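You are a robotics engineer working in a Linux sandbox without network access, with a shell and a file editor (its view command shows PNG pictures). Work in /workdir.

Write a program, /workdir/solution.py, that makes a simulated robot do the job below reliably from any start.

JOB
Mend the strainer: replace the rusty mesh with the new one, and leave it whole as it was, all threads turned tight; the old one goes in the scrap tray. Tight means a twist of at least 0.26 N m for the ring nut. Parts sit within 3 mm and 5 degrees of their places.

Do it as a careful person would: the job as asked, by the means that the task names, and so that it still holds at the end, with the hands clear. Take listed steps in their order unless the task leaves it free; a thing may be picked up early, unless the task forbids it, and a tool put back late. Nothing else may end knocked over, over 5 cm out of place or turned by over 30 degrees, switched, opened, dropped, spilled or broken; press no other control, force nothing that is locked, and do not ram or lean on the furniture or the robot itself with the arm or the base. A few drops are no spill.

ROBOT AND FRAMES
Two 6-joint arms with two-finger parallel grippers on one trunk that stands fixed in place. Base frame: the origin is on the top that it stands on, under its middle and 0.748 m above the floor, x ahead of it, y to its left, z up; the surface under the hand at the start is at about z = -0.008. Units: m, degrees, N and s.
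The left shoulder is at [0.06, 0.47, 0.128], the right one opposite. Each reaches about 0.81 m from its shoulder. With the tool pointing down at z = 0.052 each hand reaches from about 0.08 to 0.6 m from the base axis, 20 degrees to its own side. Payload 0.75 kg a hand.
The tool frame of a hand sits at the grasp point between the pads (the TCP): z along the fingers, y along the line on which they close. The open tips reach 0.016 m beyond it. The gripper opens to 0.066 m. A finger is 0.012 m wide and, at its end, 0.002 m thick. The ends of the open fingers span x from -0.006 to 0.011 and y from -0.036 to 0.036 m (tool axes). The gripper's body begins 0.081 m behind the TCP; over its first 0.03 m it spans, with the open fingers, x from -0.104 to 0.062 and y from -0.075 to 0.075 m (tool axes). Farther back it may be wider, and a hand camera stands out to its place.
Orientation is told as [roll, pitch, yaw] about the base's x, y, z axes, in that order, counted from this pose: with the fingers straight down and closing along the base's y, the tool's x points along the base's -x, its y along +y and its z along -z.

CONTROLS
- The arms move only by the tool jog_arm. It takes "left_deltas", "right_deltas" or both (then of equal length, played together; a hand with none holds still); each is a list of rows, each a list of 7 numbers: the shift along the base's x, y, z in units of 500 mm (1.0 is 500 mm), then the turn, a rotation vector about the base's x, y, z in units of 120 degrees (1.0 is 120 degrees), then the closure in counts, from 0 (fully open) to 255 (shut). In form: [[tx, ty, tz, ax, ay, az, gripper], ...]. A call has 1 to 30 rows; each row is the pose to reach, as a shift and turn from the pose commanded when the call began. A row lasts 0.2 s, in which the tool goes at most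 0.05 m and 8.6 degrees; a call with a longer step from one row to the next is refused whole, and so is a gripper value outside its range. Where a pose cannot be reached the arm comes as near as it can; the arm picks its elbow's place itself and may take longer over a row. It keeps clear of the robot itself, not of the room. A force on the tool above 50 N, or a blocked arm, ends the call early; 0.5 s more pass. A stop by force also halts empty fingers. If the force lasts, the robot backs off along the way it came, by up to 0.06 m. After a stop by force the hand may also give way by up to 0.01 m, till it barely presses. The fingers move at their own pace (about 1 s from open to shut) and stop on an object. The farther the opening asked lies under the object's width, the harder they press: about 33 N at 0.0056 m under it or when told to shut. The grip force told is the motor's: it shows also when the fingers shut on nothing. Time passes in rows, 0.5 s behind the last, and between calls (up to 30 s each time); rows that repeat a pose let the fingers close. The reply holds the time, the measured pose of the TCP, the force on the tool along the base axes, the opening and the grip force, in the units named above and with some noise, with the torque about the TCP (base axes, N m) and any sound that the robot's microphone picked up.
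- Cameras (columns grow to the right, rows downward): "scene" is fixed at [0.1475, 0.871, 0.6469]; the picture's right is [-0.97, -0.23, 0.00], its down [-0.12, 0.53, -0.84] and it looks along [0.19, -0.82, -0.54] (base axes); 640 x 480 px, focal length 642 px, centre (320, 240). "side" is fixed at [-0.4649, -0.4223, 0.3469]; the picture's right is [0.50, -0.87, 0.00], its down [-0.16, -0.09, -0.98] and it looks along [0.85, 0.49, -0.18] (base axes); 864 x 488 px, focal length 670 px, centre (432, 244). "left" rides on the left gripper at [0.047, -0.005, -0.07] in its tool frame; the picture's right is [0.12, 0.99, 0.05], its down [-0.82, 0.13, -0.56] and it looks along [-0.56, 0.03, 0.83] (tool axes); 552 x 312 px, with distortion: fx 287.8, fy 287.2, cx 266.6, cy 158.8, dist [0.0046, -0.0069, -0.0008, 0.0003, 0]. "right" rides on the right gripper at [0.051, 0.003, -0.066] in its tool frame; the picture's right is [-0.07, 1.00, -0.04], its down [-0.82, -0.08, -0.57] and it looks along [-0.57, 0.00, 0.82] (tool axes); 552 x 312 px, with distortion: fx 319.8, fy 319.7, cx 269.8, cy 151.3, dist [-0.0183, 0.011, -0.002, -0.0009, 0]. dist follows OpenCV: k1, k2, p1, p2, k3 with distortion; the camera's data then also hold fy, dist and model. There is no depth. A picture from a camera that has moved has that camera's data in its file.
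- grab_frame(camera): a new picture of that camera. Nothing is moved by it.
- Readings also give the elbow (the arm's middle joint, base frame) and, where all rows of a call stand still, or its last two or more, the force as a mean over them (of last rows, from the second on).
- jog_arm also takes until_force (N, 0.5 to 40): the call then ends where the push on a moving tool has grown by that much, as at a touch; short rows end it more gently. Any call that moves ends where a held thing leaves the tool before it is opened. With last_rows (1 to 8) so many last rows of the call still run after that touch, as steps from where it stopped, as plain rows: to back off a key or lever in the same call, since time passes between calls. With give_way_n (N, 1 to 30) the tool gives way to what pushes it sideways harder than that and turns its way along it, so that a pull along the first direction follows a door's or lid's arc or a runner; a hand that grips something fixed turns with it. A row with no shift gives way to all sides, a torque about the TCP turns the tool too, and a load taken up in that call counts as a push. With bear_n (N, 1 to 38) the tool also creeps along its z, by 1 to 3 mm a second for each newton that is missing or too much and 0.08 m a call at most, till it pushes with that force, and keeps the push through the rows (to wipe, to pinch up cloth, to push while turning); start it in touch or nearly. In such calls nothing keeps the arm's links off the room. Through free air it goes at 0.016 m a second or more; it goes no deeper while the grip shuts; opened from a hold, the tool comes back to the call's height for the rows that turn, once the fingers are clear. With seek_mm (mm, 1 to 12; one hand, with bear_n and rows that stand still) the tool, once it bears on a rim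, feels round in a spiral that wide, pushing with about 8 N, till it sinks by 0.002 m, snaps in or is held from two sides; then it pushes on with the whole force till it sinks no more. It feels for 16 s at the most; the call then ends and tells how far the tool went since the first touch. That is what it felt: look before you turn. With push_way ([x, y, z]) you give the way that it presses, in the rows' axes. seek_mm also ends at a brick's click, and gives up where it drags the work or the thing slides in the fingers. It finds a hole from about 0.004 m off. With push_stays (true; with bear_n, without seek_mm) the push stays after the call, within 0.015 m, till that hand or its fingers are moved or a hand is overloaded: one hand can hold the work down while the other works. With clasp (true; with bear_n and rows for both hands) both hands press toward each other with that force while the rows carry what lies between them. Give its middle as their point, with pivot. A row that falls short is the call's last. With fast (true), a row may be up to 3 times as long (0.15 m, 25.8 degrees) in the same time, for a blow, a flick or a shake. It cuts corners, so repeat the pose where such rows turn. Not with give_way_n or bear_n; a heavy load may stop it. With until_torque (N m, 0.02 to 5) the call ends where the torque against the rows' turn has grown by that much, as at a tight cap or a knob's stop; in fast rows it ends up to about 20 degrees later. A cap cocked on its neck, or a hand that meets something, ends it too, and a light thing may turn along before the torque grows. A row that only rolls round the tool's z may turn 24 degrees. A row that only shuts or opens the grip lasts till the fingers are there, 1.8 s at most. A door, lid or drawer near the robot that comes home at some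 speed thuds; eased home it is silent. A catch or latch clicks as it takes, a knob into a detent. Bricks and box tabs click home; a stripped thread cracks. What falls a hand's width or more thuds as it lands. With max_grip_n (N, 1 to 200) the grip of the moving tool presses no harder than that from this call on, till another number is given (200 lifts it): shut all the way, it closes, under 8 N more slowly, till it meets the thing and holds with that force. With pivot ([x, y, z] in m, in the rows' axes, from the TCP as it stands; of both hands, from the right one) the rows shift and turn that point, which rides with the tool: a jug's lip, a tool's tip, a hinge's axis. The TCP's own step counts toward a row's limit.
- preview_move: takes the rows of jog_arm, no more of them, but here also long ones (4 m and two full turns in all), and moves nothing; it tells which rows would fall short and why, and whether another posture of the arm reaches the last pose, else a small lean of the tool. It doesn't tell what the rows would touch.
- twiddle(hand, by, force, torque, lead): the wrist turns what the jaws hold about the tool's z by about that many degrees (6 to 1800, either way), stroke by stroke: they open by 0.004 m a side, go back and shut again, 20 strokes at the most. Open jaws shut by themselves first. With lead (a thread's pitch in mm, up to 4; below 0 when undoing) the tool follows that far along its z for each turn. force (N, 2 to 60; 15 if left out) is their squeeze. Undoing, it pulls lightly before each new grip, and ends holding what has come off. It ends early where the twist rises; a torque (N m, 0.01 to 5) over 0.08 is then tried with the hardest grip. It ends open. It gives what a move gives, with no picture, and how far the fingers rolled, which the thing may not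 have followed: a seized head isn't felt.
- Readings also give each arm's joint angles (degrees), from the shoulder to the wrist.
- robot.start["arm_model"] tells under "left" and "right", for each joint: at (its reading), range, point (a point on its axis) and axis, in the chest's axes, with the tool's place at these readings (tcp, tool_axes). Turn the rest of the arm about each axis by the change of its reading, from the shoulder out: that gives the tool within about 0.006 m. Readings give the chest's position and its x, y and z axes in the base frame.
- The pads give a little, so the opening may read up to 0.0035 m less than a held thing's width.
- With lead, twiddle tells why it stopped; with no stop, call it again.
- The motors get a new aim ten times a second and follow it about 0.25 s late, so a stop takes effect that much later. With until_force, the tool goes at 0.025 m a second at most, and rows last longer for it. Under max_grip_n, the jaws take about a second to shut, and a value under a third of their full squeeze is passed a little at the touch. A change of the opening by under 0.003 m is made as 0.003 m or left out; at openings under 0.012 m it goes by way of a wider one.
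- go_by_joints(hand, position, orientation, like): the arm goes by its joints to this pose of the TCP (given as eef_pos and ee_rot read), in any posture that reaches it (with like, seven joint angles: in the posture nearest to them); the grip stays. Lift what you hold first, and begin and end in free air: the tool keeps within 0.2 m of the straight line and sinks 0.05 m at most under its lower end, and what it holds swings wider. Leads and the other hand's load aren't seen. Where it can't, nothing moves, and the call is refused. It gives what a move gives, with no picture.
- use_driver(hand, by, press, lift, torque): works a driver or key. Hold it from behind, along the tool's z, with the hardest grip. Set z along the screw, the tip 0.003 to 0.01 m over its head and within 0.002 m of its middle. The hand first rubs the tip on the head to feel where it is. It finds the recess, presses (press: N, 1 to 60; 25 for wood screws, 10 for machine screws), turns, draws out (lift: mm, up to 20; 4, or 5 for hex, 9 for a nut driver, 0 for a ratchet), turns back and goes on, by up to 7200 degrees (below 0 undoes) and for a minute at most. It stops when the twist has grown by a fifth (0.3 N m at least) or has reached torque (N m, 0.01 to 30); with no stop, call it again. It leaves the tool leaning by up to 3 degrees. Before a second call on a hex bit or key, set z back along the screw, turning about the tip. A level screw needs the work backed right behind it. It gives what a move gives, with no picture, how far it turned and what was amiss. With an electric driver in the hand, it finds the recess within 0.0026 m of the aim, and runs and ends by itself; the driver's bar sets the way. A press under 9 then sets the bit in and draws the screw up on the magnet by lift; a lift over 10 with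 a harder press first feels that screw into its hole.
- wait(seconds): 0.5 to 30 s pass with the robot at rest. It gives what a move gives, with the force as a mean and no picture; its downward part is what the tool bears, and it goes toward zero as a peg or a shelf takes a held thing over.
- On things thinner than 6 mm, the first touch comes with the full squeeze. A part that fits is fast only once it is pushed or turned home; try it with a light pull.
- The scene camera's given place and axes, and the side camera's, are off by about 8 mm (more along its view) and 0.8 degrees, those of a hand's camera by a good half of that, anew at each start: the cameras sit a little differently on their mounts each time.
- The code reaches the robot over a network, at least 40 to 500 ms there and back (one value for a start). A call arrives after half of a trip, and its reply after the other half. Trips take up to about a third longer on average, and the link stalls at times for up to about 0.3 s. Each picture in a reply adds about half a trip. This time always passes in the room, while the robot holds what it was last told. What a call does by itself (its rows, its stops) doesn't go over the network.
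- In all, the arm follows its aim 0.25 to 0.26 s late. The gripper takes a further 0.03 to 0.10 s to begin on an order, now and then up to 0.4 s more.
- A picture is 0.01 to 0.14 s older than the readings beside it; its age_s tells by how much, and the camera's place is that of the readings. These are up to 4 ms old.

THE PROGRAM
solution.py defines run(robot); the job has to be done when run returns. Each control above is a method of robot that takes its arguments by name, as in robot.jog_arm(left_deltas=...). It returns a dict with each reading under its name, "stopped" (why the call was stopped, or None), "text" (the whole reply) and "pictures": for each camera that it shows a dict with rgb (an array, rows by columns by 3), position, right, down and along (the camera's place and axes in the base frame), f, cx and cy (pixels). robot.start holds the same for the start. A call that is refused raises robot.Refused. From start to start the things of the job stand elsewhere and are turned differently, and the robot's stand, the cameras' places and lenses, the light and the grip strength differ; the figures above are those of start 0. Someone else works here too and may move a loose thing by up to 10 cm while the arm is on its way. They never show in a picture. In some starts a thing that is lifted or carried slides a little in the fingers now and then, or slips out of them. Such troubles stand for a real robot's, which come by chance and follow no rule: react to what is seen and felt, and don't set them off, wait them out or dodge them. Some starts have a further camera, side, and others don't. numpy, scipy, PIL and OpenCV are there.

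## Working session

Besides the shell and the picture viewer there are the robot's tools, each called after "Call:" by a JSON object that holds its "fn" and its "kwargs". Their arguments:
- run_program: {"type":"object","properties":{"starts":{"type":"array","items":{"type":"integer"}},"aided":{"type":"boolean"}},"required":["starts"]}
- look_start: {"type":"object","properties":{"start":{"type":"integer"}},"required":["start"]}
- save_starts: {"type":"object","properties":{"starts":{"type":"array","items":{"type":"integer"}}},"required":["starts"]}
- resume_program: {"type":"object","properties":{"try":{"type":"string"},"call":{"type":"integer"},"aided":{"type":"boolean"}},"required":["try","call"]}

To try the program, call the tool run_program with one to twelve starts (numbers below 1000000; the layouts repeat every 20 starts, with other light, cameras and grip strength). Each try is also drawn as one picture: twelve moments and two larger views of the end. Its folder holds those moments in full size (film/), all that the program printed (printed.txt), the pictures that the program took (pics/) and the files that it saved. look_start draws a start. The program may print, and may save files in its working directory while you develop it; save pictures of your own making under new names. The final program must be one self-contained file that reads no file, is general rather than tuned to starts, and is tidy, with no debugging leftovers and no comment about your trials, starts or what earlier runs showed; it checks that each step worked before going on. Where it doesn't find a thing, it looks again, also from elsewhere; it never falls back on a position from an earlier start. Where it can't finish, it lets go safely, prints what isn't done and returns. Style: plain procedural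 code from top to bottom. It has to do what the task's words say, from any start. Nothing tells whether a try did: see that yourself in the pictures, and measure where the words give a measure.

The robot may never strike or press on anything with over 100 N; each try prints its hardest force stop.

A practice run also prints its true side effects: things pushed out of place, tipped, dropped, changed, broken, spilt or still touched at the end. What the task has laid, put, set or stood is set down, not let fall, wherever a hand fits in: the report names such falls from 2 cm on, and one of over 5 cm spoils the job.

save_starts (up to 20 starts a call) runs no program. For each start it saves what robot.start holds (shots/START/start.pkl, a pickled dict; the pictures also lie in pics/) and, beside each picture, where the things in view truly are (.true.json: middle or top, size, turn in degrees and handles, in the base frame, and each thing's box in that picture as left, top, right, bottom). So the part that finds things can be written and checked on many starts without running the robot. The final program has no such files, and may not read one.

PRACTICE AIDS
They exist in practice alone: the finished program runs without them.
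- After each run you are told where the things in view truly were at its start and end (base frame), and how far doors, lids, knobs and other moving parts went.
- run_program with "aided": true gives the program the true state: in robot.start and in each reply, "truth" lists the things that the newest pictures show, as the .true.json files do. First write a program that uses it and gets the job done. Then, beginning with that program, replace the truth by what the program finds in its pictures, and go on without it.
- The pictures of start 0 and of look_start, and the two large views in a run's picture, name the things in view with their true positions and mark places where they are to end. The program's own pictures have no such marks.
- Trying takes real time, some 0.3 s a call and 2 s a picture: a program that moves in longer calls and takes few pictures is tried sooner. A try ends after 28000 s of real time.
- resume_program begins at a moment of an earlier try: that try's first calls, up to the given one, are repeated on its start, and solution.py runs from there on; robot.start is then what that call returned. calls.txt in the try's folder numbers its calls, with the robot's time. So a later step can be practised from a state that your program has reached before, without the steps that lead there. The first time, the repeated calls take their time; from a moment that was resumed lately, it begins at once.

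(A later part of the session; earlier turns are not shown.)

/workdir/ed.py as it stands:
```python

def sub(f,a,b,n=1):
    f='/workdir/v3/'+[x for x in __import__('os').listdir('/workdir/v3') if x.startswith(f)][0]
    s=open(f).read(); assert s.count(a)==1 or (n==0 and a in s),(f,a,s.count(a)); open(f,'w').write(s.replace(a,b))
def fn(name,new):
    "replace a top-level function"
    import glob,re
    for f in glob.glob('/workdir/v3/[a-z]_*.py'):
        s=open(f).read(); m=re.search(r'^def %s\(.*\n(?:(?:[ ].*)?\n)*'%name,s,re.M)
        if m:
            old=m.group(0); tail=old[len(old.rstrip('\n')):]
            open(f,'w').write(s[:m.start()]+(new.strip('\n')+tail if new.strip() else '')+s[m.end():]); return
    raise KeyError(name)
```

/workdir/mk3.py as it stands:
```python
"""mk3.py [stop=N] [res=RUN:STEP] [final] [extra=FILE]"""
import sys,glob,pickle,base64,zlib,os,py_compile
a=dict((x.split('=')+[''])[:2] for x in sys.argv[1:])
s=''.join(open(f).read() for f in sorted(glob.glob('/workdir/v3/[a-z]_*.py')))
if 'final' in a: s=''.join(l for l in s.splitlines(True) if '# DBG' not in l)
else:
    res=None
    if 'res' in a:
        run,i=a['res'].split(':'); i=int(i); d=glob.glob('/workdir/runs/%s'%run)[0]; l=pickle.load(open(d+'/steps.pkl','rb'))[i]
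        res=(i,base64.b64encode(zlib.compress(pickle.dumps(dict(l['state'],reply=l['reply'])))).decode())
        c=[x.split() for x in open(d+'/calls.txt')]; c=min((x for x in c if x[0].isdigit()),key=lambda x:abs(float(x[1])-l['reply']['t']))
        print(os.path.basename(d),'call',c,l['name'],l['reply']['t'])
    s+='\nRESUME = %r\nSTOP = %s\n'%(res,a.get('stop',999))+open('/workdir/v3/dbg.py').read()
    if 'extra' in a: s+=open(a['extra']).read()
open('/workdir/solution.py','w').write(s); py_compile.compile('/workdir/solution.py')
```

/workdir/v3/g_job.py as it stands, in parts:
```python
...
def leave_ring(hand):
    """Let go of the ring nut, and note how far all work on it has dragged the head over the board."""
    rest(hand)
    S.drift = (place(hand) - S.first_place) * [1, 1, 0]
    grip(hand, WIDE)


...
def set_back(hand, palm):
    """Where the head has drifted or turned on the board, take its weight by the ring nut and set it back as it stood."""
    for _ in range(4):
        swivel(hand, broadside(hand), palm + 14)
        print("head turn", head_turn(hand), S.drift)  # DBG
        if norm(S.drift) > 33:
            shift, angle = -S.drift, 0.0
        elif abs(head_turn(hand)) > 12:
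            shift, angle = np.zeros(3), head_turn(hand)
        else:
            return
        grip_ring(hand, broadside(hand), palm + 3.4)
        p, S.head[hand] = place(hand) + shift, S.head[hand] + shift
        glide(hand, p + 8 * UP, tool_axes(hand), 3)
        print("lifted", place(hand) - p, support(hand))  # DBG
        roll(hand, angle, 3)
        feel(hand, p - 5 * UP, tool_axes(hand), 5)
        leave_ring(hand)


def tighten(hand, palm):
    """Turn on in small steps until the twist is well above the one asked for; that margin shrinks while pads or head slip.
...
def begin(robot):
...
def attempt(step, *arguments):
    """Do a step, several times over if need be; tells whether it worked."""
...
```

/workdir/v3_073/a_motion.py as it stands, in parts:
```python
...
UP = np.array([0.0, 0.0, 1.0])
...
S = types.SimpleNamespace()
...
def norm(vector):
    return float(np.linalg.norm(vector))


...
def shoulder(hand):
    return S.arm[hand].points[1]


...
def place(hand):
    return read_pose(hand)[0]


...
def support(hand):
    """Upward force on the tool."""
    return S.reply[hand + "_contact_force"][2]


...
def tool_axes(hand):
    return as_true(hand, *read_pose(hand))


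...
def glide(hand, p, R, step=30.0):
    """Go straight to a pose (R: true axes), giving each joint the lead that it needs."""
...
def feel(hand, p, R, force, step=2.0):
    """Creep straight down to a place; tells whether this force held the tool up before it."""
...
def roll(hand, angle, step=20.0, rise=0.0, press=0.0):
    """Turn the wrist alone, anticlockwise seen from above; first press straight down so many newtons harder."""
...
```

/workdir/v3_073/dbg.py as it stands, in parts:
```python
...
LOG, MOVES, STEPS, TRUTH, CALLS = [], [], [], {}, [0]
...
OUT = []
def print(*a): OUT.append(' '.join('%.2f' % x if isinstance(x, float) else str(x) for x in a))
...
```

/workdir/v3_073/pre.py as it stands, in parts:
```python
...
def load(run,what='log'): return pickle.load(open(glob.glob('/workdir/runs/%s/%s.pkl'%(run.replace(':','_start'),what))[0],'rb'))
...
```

```bash
cd /workdir && python3 - <<'E'
import pickle,numpy as np
np.set_printoptions(suppress=True,precision=1,linewidth=200)
M=pickle.load(open('runs/075_start504/moves.pkl','rb'))
i=[k for k,m in enumerate(M) if m['stopped']]; print(i)
for k in range(i[0]-6,i[0]+4):
    m=M[k]; print(k,m['t'],m['by'][-40:],m['n'],m['p'],m['aim']-m['p'],'w %.1f'%m['w'],m['F'],'tw %.2f'%m['tw'],m['heard'],bool(m['stopped']))
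for run in ('075_start504','075_start414','075_start419','075_start501'):
    L=pickle.load(open('runs/%s/log.pkl'%run,'rb')); print(run)
    for k,e in enumerate(L):
        T={t['name']:t for t in e['truth'] or []}
        if ('set_back' in e['tag']) and 'ring nut' in T and 'strainer head' in T and k<115:
            h,r=T['strainer head'],T['ring nut']; print('  ',k,e['reply']['t'],e['tag'][-32:],h['centre'],h['yaw'],r['yaw']-h['yaw'])
        if run=='075_start504' and k>62: break
M=pickle.load(open('runs/075_start414/moves.pkl','rb'))
for k,m in enumerate(M):
    if 'screw/crack' in m['by'] and not m['by'].startswith('un'): print(k,m['t'],m['by'][-30:],m['p'],'w %.1f'%m['w'],m['F'],'tw %.2f'%m['tw'],'%.1f'%m['q1'][5])
E
grep -n "tight\|pinch" runs/075_start414/out.txt | cut -c1-200
```

```text
[321]
315 451.5 screw/set_back/grip_ring/rest 1 [243.8  30.6  82. ] [ 1.6 -3.1 12.3] w 66.0 [-0.1, -0.5, 0.3] tw 0.01 None False
316 453.2 screw/set_back/grip_ring/grip/nudge 2 [243.8  30.4  82. ] [ 1.6 -2.9 12.3] w 55.5 [-0.3, 2.1, -0.1] tw 0.06 None False
317 458.0 screw/set_back/glide 21 [254.  -19.4  82.9] [ 0.3 -5.9 12.5] w 54.0 [-2.6, 9.7, 0.0] tw 0.03 None False
318 458.9 screw/set_back/roll 2 [254.  -19.4  82.9] [ 0.3 -5.6 11.7] w 54.0 [-2.7, 8.3, -0.3] tw 0.10 None False
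319 459.9 screw/set_back/feel/creep 2 [254.5 -22.3  82.5] [-0.2 -5.6 10.1] w 54.0 [-2.4, 8.9, 0.2] tw 0.02 None False
320 460.9 screw/set_back/feel/creep 2 [254.5 -22.3  82.4] [-0.7 -5.7  8.2] w 54.0 [-2.7, 6.3, -0.5] tw 0.01 None False
321 462.4 screw/set_back/feel/creep 2 [253.3 -25.5  83.4] [ 0.3 -0.8  4. ] w 48.0 [1.2, -2.0, 0.5] tw 0.00 None True
322 465.6 recover/grip/nudge 2 [253.5 -25.4  83.4] [ 0.1 -0.9  4. ] w 66.0 [0.8, -1.9, 0.9] tw -0.04 None False
323 468.6 recover/glide 12 [251.9 -22.9 189.6] [-0.2 -1.2 -0.9] w 66.0 [-2.9, 7.0, -4.2] tw -0.03 None False
324 469.6 screw/straddle/grip/nudge 2 [252.  -22.9 189.7] [-0.4 -1.3 -0.3] w 66.0 [-3.0, 7.4, -1.8] tw -0.02 None False
075_start504
   39 359.2 screw/set_back/swivel/watch [0.244, 0.026, 0.03] -97.0 78.0
   49 443.6 screw/set_back/swivel/watch [0.244, 0.027, 0.03] -98.0 27.0
   50 446.5 /set_back/grip_ring/swivel/watch [0.244, 0.027, 0.03] -98.0 27.0
   51 448.1 w/set_back/grip_ring/hover/watch [0.244, 0.027, 0.03] -98.0 27.0
   57 495.0 screw/set_back/swivel/watch [0.259, -0.024, 0.03] -108.0 27.0
   58 497.8 /set_back/grip_ring/swivel/watch [0.259, -0.024, 0.03] -108.0 27.0
   59 499.5 w/set_back/grip_ring/hover/watch [0.259, -0.024, 0.03] -108.0 27.0
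075_start414
   39 368.1 screw/set_back/swivel/watch [0.28, -0.054, 0.031] -99.0 89.0
   64 617.0 screw/set_back/swivel/watch [0.274, -0.061, 0.031] -98.0 -28.0
   82 729.8 screw/set_back/swivel/watch [0.272, -0.063, 0.031] -99.0 95.0
   83 733.1 /set_back/grip_ring/swivel/watch [0.272, -0.063, 0.031] -99.0 95.0
   84 736.3 w/set_back/grip_ring/hover/watch [0.272, -0.063, 0.031] -99.0 95.0
   85 756.4 screw/set_back/swivel/watch [0.3, -0.023, 0.031] -91.0 89.0
   109 914.5 screw/set_back/swivel/watch [0.299, -0.023, 0.031] -92.0 40.0
   110 918.0 /set_back/grip_ring/swivel/watch [0.299, -0.023, 0.031] -92.0 40.0
   111 922.4 w/set_back/grip_ring/hover/watch [0.299, -0.023, 0.031] -92.0 40.0
   112 941.7 screw/set_back/swivel/watch [0.317, 0.008, 0.031] -90.0 40.0
075_start419
   39 386.1 screw/set_back/swivel/watch [0.254, -0.027, 0.029] -84.0 84.0
   48 479.8 screw/set_back/swivel/watch [0.253, -0.027, 0.029] -86.0 32.0
   49 482.9 /set_back/grip_ring/swivel/watch [0.253, -0.027, 0.029] -86.0 32.0
   50 486.7 w/set_back/grip_ring/hover/watch [0.253, -0.027, 0.029] -86.0 32.0
   51 509.4 screw/set_back/swivel/watch [0.282, 0.017, 0.029] -85.0 32.0
075_start501
   42 351.4 screw/set_back/swivel/watch [0.209, 0.114, 0.038] -95.0 91.0
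   56 482.0 screw/set_back/swivel/watch [0.209, 0.115, 0.038] -95.0 35.0
   57 484.9 /set_back/grip_ring/swivel/watch [0.209, 0.115, 0.038] -95.0 35.0
   58 487.6 w/set_back/grip_ring/hover/watch [0.209, 0.115, 0.038] -95.0 35.0
   59 506.1 screw/set_back/swivel/watch [0.227, 0.072, 0.038] -95.0 35.0
359 566.2 screw/crack_loose/bear/roll [278.3 -51.6  77.7] w 54.1 [4.6, 3.0, 18.8] tw 0.43 105.5
360 567.4 screw/crack_loose/bear/roll [278.2 -51.6  76.2] w 54.1 [7.1, 8.5, 26.6] tw 0.26 106.0
361 568.9 rew/crack_loose/turn_ring/roll [278.4 -51.9  76.1] w 54.1 [1.9, 3.3, 25.5] tw -0.59 104.0
362 570.5 rew/crack_loose/turn_ring/roll [278.5 -52.   76.1] w 54.1 [4.4, 2.3, 26.2] tw -0.48 97.6
363 572.0 rew/crack_loose/turn_ring/roll [278.5 -52.   76.1] w 54.1 [5.3, 4.2, 30.3] tw -0.23 90.9
364 573.6 rew/crack_loose/turn_ring/roll [278.5 -52.   76.1] w 54.1 [3.7, 6.1, 26.5] tw -0.31 84.8
449 711.8 screw/crack_loose/bear/roll [274.  -57.1  78.8] w 54.5 [4.6, 3.9, 15.6] tw 0.67 -29.8
450 713.1 screw/crack_loose/bear/roll [273.7 -58.2  76.3] w 54.7 [7.6, 7.7, 20.7] tw 0.35 -28.9
451 714.2 screw/crack_loose/bear/roll [273.6 -58.3  76.2] w 54.7 [7.1, 6.9, 27.5] tw 0.34 -29.0
452 715.8 rew/crack_loose/turn_ring/roll [273.6 -59.5  76. ] w 54.3 [3.0, 2.9, 24.7] tw -0.28 -32.2
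453 717.3 rew/crack_loose/turn_ring/roll [273.7 -59.6  76. ] w 54.3 [4.6, 6.0, 31.3] tw -0.08 -38.5
454 718.9 rew/crack_loose/turn_ring/roll [273.8 -59.6  76. ] w 54.3 [5.1, 5.1, 27.5] tw -0.08 -44.5
455 720.4 rew/crack_loose/turn_ring/roll [273.9 -59.6  76.1] w 54.3 [4.7, 5.1, 24.3] tw -0.09 -50.7
19:  pinch -0.54,-0.17(0.4) -0.52,-0.33(0.3) -0.56,-0.33(0.2) -0.59,-0.23(-0.0) -0.57,-0.10(-0.1)
20:  pinch 0.21,-0.49(-1.3) 0.23,-0.02(-0.5)
21:  pinch 0.02,-0.24(-0.4) 0.14,-0.36(-0.1) 0.11,-0.37(-0.3) 0.07,-0.12(-0.5) 0.08,-0.02(-0.5)
22:  pinch -0.02,0.01(-0.2)
24:tight 0.20 0.03 0.42 1.90 9.90 1170.00
25:tight 0.26 0.03 0.41 1.90 11.70 1170.00
26:tight 0.33 0.03 0.40 1.80 16.40 1170.00
27:tight 0.39 0.03 0.38 1.80 9.70 1170.00
28:tight 0.45 0.03 0.37 1.80 11.20 1170.00
29:The ring nut is tightened with 0.41 N m.
34:  pinch -0.04,0.44(0.1) 0.08,-0.28(0.2) 0.06,-0.25(0.1) 0.06,-0.22(0.0) 0.05,-0.35(0.3) 0.01,-0.32(0.2) -0.00,-0.20(0.1) 0.10,0.56(-0.6) -0.01,0.27(-0.4) -0.07,0.20(-0.4) -0.08,0.16(-0.3) -0.00,0.0
35:  pinch -0.08,0.00(-1.4)
37:tight 0.36 0.05 0.42 2.80 10.60 1148.83
38:tight 0.61 0.05 0.41 2.80 10.50 1148.83
39:The ring nut is tightened with 0.56 N m.
45:  pinch 0.78,0.00(-0.3)
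46:  pinch -0.11,0.75(-0.5) -0.18,0.63(-0.8) -0.12,0.53(-0.6) -0.17,0.40(-0.4) -0.23,0.30(-0.2) -0.21,0.32(0.0) -0.25,0.27(0.1) -0.22,0.18(0.2) -0.21,0.01(0.3)
47:  pinch -0.04,0.17(0.3) -0.15,-0.75(0.5) -0.05,0.21(-0.6) -0.07,0.18(-0.4) -0.07,0.18(-0.3) -0.06,0.11(-0.2)
48:  pinch -0.22,0.02(-0.7)
50:tight 0.41 0.03 0.42 3.00 11.60 1088.62
51:tight 0.61 0.03 0.41 3.00 11.00 1088.62
52:The ring nut is tightened with 0.58 N m.
59:Trouble The ring nut is tightened with 0.41 N m.
61:Trouble The ring nut is tightened with 0.56 N m.
65:Trouble The ring nut is tightened with 0.58 N m.
```

```bash
cd /workdir && python3 - <<'E'
from ed import *
sub('g_','''        glide(hand, p + 8 * UP, tool_axes(hand), 3)
        print("lifted", place(hand) - p, support(hand))  # DBG
        roll(hand, angle, 3)
        feel(hand, p - 5 * UP, tool_axes(hand), 5)
        leave_ring(hand)
''','''        try:
            glide(hand, p + 8 * UP, tool_axes(hand), 3)
            print("lifted", place(hand) - p, support(hand))  # DBG
            roll(hand, angle, 3)
            feel(hand, p - 5 * UP, tool_axes(hand), 5)
        finally:
            leave_ring(hand)
''')
E
cat > xp/shift.py <<'E'

_tighten = tighten
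ONCE = []
def tighten(hand, palm):
    r = _tighten(hand, palm)
    if not ONCE:
        ONCE.append(1)
        way = (shoulder(S.worker) - S.head[S.worker]) * [1, 1, 0]
        S.first_place = S.first_place - 30 * way / norm(way)
        print('Trouble expect', -30 * way / norm(way), 'L', len(LOG))
    return r
def _run(robot):
    begin(robot)
    attempt(survey)
    attempt(unscrew)
    attempt(screw)
    for o in list(OUT):
        if o.startswith(('lifted', 'shifted', 'head turn', 'The ring')): print('Trouble', o)
    attempt(clear_hands)
E
python3 mk3.py extra=xp/shift.py
```

```text
(no output)
```

Call:
{"fn": "run_program", "kwargs": {"starts": [504,6100,511], "aided": true}}

```text
start 504: the program ran to its end; ended at 598 s after 492 calls; force stops 0; side effects: none; picture: runs/076_start504/film.png
truly, at the start (base frame, m): new mesh middle [0.171, -0.18, 0.028], turned -144.0 degrees; swirl plug middle [0.239, 0.008, 0.104], turned -105.0 degrees; strainer bowl middle [0.239, 0.008, 0.098], turned -105.0 degrees; ring nut middle [0.239, 0.008, 0.057], turned -105.0 degrees; drain knob middle [0.239, 0.008, 0.141], turned -105.0 degrees; rusty mesh middle [0.239, 0.008, 0.074], turned -105.0 degrees; scrap top [0.287, -0.153, 0.004], turned 2.0 degrees; strainer head middle [0.239, 0.008, 0.03], turned -105.0 degrees; strainer board middle [0.302, 0.015, -0.004], turned -96.0 degrees; scrap tray middle [0.287, -0.153, 0.011], turned 2.0 degrees; teal t-shirt middle [0.568, -0.19, 0.024], its own corners (two of the hem, then the upper outer ends) [[0.647, -0.194, -0.006], [0.575, -0.194, -0.007], [0.53, -0.087, -0.007], [0.614, -0.272, -0.007]], the middle of its top edge [0.487, -0.158, -0.003], 20% lying open; strainer leaflet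 middle [0.616, 0.18, 0.125], turned -93.0 degrees
truly, at the end (base frame, m): new mesh middle [0.171, -0.179, 0.028], turned -144.0 degrees; swirl plug middle [0.259, -0.025, 0.104], turned -112.0 degrees; strainer bowl middle [0.259, -0.025, 0.098], turned -112.0 degrees; ring nut middle [0.258, -0.025, 0.057], turned -83.0 degrees; drain knob middle [0.259, -0.025, 0.141], turned -112.0 degrees; rusty mesh middle [0.259, -0.025, 0.074], turned -112.0 degrees; scrap top [0.287, -0.152, 0.004], turned 2.0 degrees; scrap tray middle [0.287, -0.152, 0.011], turned 2.0 degrees; strainer head middle [0.258, -0.025, 0.03], turned -112.0 degrees; folded teal t-shirt middle [0.501, -0.468, 0.027], turned 85.0 degrees; folded teal t-shirt middle [0.5, -0.462, 0.006], turned 83.0 degrees; linen tray middle [0.501, -0.465, -0.002], turned 84.0 degrees; strainer board middle [0.302, 0.015, -0.004], turned -96.0 degrees; teal t-shirt middle [0.568, -0.19, 0.024], its own corners (two of the hem, then the upper outer ends) [[0.647, -0.194, -0.006], [0.575, -0.194, -0.007], [0.53, -0.087, -0.007], [0.614, -0.272, -0.007]], the middle of its top edge [0.487, -0.158, -0.003], 20% lying open
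Trouble expect [ 11.7 -27.6  -0. ] L 73
Trouble head turn -6.43 [ 6.  23.5  0. ]
Trouble The ring nut is tightened with 0.59 N m.
Trouble head turn -4.19 [-5.4 54.9  0. ]
Trouble lifted [-1.2  2.7  0.3] 0.00
Trouble head turn 6.05 [-0.   0.2  0. ] steps 4 t 598.1 L 77 M 415

start 6100: the program ran to its end; ended at 489 s after 403 calls; force stops 0; side effects: none; picture: runs/076_start6100/film.png
truly, at the start (base frame, m): new mesh middle [0.179, -0.057, 0.028], turned 170.0 degrees; swirl plug middle [0.251, 0.028, 0.104], turned -91.0 degrees; strainer bowl middle [0.251, 0.028, 0.098], turned -91.0 degrees; ring nut middle [0.251, 0.028, 0.057], turned -91.0 degrees; drain knob middle [0.251, 0.028, 0.142], turned -91.0 degrees; rusty mesh middle [0.251, 0.028, 0.074], turned -91.0 degrees; scrap top [0.351, -0.157, 0.004], turned 83.0 degrees; scrap tray middle [0.351, -0.157, 0.011], turned 83.0 degrees; strainer head middle [0.251, 0.028, 0.03], turned -91.0 degrees; strainer board middle [0.312, 0.033, -0.004], turned -95.0 degrees; teal t-shirt middle [0.581, -0.167, 0.024], its own corners (two of the hem, then the upper outer ends) [[0.66, -0.171, -0.006], [0.587, -0.172, -0.006], [0.541, -0.065, -0.007], [0.628, -0.249, -0.007]], the middle of its top edge [0.499, -0.137, -0.003], 20% lying open; folded teal t-shirt middle [0.517, -0.446, 0.028], turned 85.0 degrees; strainer leaflet middle [0.627, 0.222, 0.125], turned -100.0 degrees; folded teal t-shirt middle [0.516, -0.441, 0.006], turned 84.0 degrees
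truly, at the end (base frame, m): new mesh middle [0.179, -0.056, 0.028], turned 170.0 degrees; swirl plug middle [0.267, -0.001, 0.104], turned -94.0 degrees; strainer bowl middle [0.267, 0.0, 0.098], turned -94.0 degrees; ring nut middle [0.267, -0.001, 0.057], turned -61.0 degrees; drain knob middle [0.267, 0.0, 0.142], turned -94.0 degrees; rusty mesh middle [0.267, -0.001, 0.074], turned -94.0 degrees; scrap top [0.351, -0.156, 0.004], turned 83.0 degrees; scrap tray middle [0.351, -0.156, 0.011], turned 83.0 degrees; strainer board middle [0.312, 0.034, -0.004], turned -96.0 degrees; folded teal t-shirt middle [0.517, -0.446, 0.028], turned 85.0 degrees; strainer head middle [0.267, -0.001, 0.03], turned -94.0 degrees; folded teal t-shirt middle [0.516, -0.441, 0.006], turned 84.0 degrees; linen tray middle [0.517, -0.443, -0.002], turned 85.0 degrees
Trouble expect [ 12.7 -27.2  -0. ] L 55
Trouble head turn 0.16 [-6.1 15.7  0. ]
Trouble The ring nut is tightened with 0.43 N m.
Trouble head turn 2.56 [-17.2  43.9   0. ]
Trouble lifted [-0.8  2.5  0.7] 0.50
Trouble head turn 2.77 [1.1 0.2 0. ] steps 4 t 488.8 L 59 M 344

start 511: the program ran to its end; ended at 602 s after 481 calls; force stops 0; side effects: none; picture: runs/076_start511/film.png
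truly, at the start (base frame, m): new mesh middle [0.111, -0.169, 0.03], turned 177.0 degrees; swirl plug middle [0.207, -0.016, 0.106], turned -88.0 degrees; strainer bowl middle [0.207, -0.016, 0.1], turned -88.0 degrees; ring nut middle [0.207, -0.016, 0.058], turned -88.0 degrees; drain knob middle [0.207, -0.016, 0.143], turned -88.0 degrees; rusty mesh middle [0.207, -0.016, 0.076], turned -88.0 degrees; scrap top [0.28, -0.202, 0.006], turned 89.0 degrees; strainer head middle [0.207, -0.016, 0.032], turned -88.0 degrees; strainer board middle [0.258, -0.019, -0.002], turned -101.0 degrees; scrap tray middle [0.28, -0.202, 0.013], turned 89.0 degrees; teal t-shirt middle [0.506, -0.245, 0.026], its own corners (two of the hem, then the upper outer ends) [[0.585, -0.256, -0.005], [0.512, -0.25, -0.005], [0.477, -0.139, -0.005], [0.545, -0.331, -0.005]], the middle of its top edge [0.428, -0.207, -0.001], 20% lying open; strainer leaflet middle [0.591, 0.085, 0.127], turned -102.0 degrees; folded teal t-shirt middle [0.416, -0.517, 0.029], turned 80.0 degrees; folded teal t-shirt middle [0.415, -0.511, 0.008], turned 78.0 degrees; linen tray middle [0.416, -0.514, 0.0], turned 79.0 degrees
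truly, at the end (base frame, m): new mesh middle [0.111, -0.171, 0.03], turned 177.0 degrees; swirl plug middle [0.22, 0.013, 0.106], turned -88.0 degrees; strainer bowl middle [0.22, 0.012, 0.1], turned -86.0 degrees; ring nut middle [0.22, 0.013, 0.058], turned -50.0 degrees; drain knob middle [0.22, 0.012, 0.143], turned -86.0 degrees; rusty mesh middle [0.22, 0.013, 0.076], turned -88.0 degrees; scrap top [0.28, -0.203, 0.006], turned 89.0 degrees; scrap tray middle [0.28, -0.203, 0.013], turned 89.0 degrees; folded teal t-shirt middle [0.416, -0.517, 0.029], turned 80.0 degrees; folded teal t-shirt middle [0.415, -0.511, 0.008], turned 78.0 degrees; linen tray middle [0.416, -0.514, 0.0], turned 79.0 degrees; teal t-shirt middle [0.506, -0.245, 0.026], its own corners (two of the hem, then the upper outer ends) [[0.585, -0.256, -0.005], [0.512, -0.25, -0.005], [0.477, -0.139, -0.005], [0.545, -0.331, -0.005]], the middle of its top edge [0.428, -0.207, -0.001], 20% lying open; strainer head middle [0.22, 0.013, 0.032], turned -88.0 degrees; strainer board middle [0.257, -0.021, -0.002], turned -101.0 degrees
Trouble expect [ 9.8 28.3 -0. ] L 72
Trouble head turn 13.49 [  4.1 -15.3   0. ]
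Trouble lifted [-0.7 -2.6  0.6] -10.40
Trouble head turn -0.96 [  6.4 -14.2   0. ]
Trouble The ring nut is tightened with 0.51 N m.
Trouble head turn -0.01 [ -4.5 -43.7   0. ]
Trouble lifted [ 0.4 -2.7  1.1] -0.80
Trouble head turn -0.31 [-0.2 -0.1  0. ] steps 4 t 601.5 L 76 M 405
```

```bash
cd /workdir && python3 mk3.py final && python3 lint.py; cp solution.py final_077.py; rm -rf v3_077; cp -r v3 v3_077; diff final_073.py final_077.py; grep -n "DBG\|pickle\|truth\|open(" solution.py
```

```text
unused top ['run']
unused describe {'width', 'colour', 'height', 'hold', 'gape', 'stage', 'gates', 'draw', 'push', 'patch', 'radius'}
attrs never read []
1543a1544
>     S.first_place = place(hand) - S.drift
1626a1628
>     """Let go of the ring nut, and note how far all work on it has dragged the head over the board."""
1627a1630
>     S.drift = (place(hand) - S.first_place) * [1, 1, 0]
1680,1682c1683,1685
< def turn_back(hand, palm):
<     """Where the head has turned along on the board, take its weight by the ring nut and turn it back to how it stood."""
<     for _ in range(3):
---
> def set_back(hand, palm):
>     """Where the head has drifted or turned on the board, take its weight by the ring nut and set it back as it stood."""
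>     for _ in range(4):
1684c1687,1691
<         if abs(head_turn(hand)) < 12:
---
>         if norm(S.drift) > 33:
>             shift, angle = -S.drift, 0.0
>         elif abs(head_turn(hand)) > 12:
>             shift, angle = np.zeros(3), head_turn(hand)
>         else:
1687,1691c1694,1700
<         p = place(hand)
<         glide(hand, p + 8 * UP, tool_axes(hand), 3)
<         roll(hand, head_turn(hand), 3)
<         feel(hand, p - 5 * UP, tool_axes(hand), 5)
<         leave_ring(hand)
---
>         p, S.head[hand] = place(hand) + shift, S.head[hand] + shift
>         try:
>             glide(hand, p + 8 * UP, tool_axes(hand), 3)
>             roll(hand, angle, 3)
>             feel(hand, p - 5 * UP, tool_axes(hand), 5)
>         finally:
>             leave_ring(hand)
1726c1735
<         turn_back(hand, palm)
---
>         set_back(hand, palm)
1735c1744
<     turn_back(hand, palm)
---
>     set_back(hand, palm)
1761c1770
<     S.first_heading = S.heading[S.worker]
---
>     S.first_heading, S.drift = S.heading[S.worker], np.zeros(3)
```

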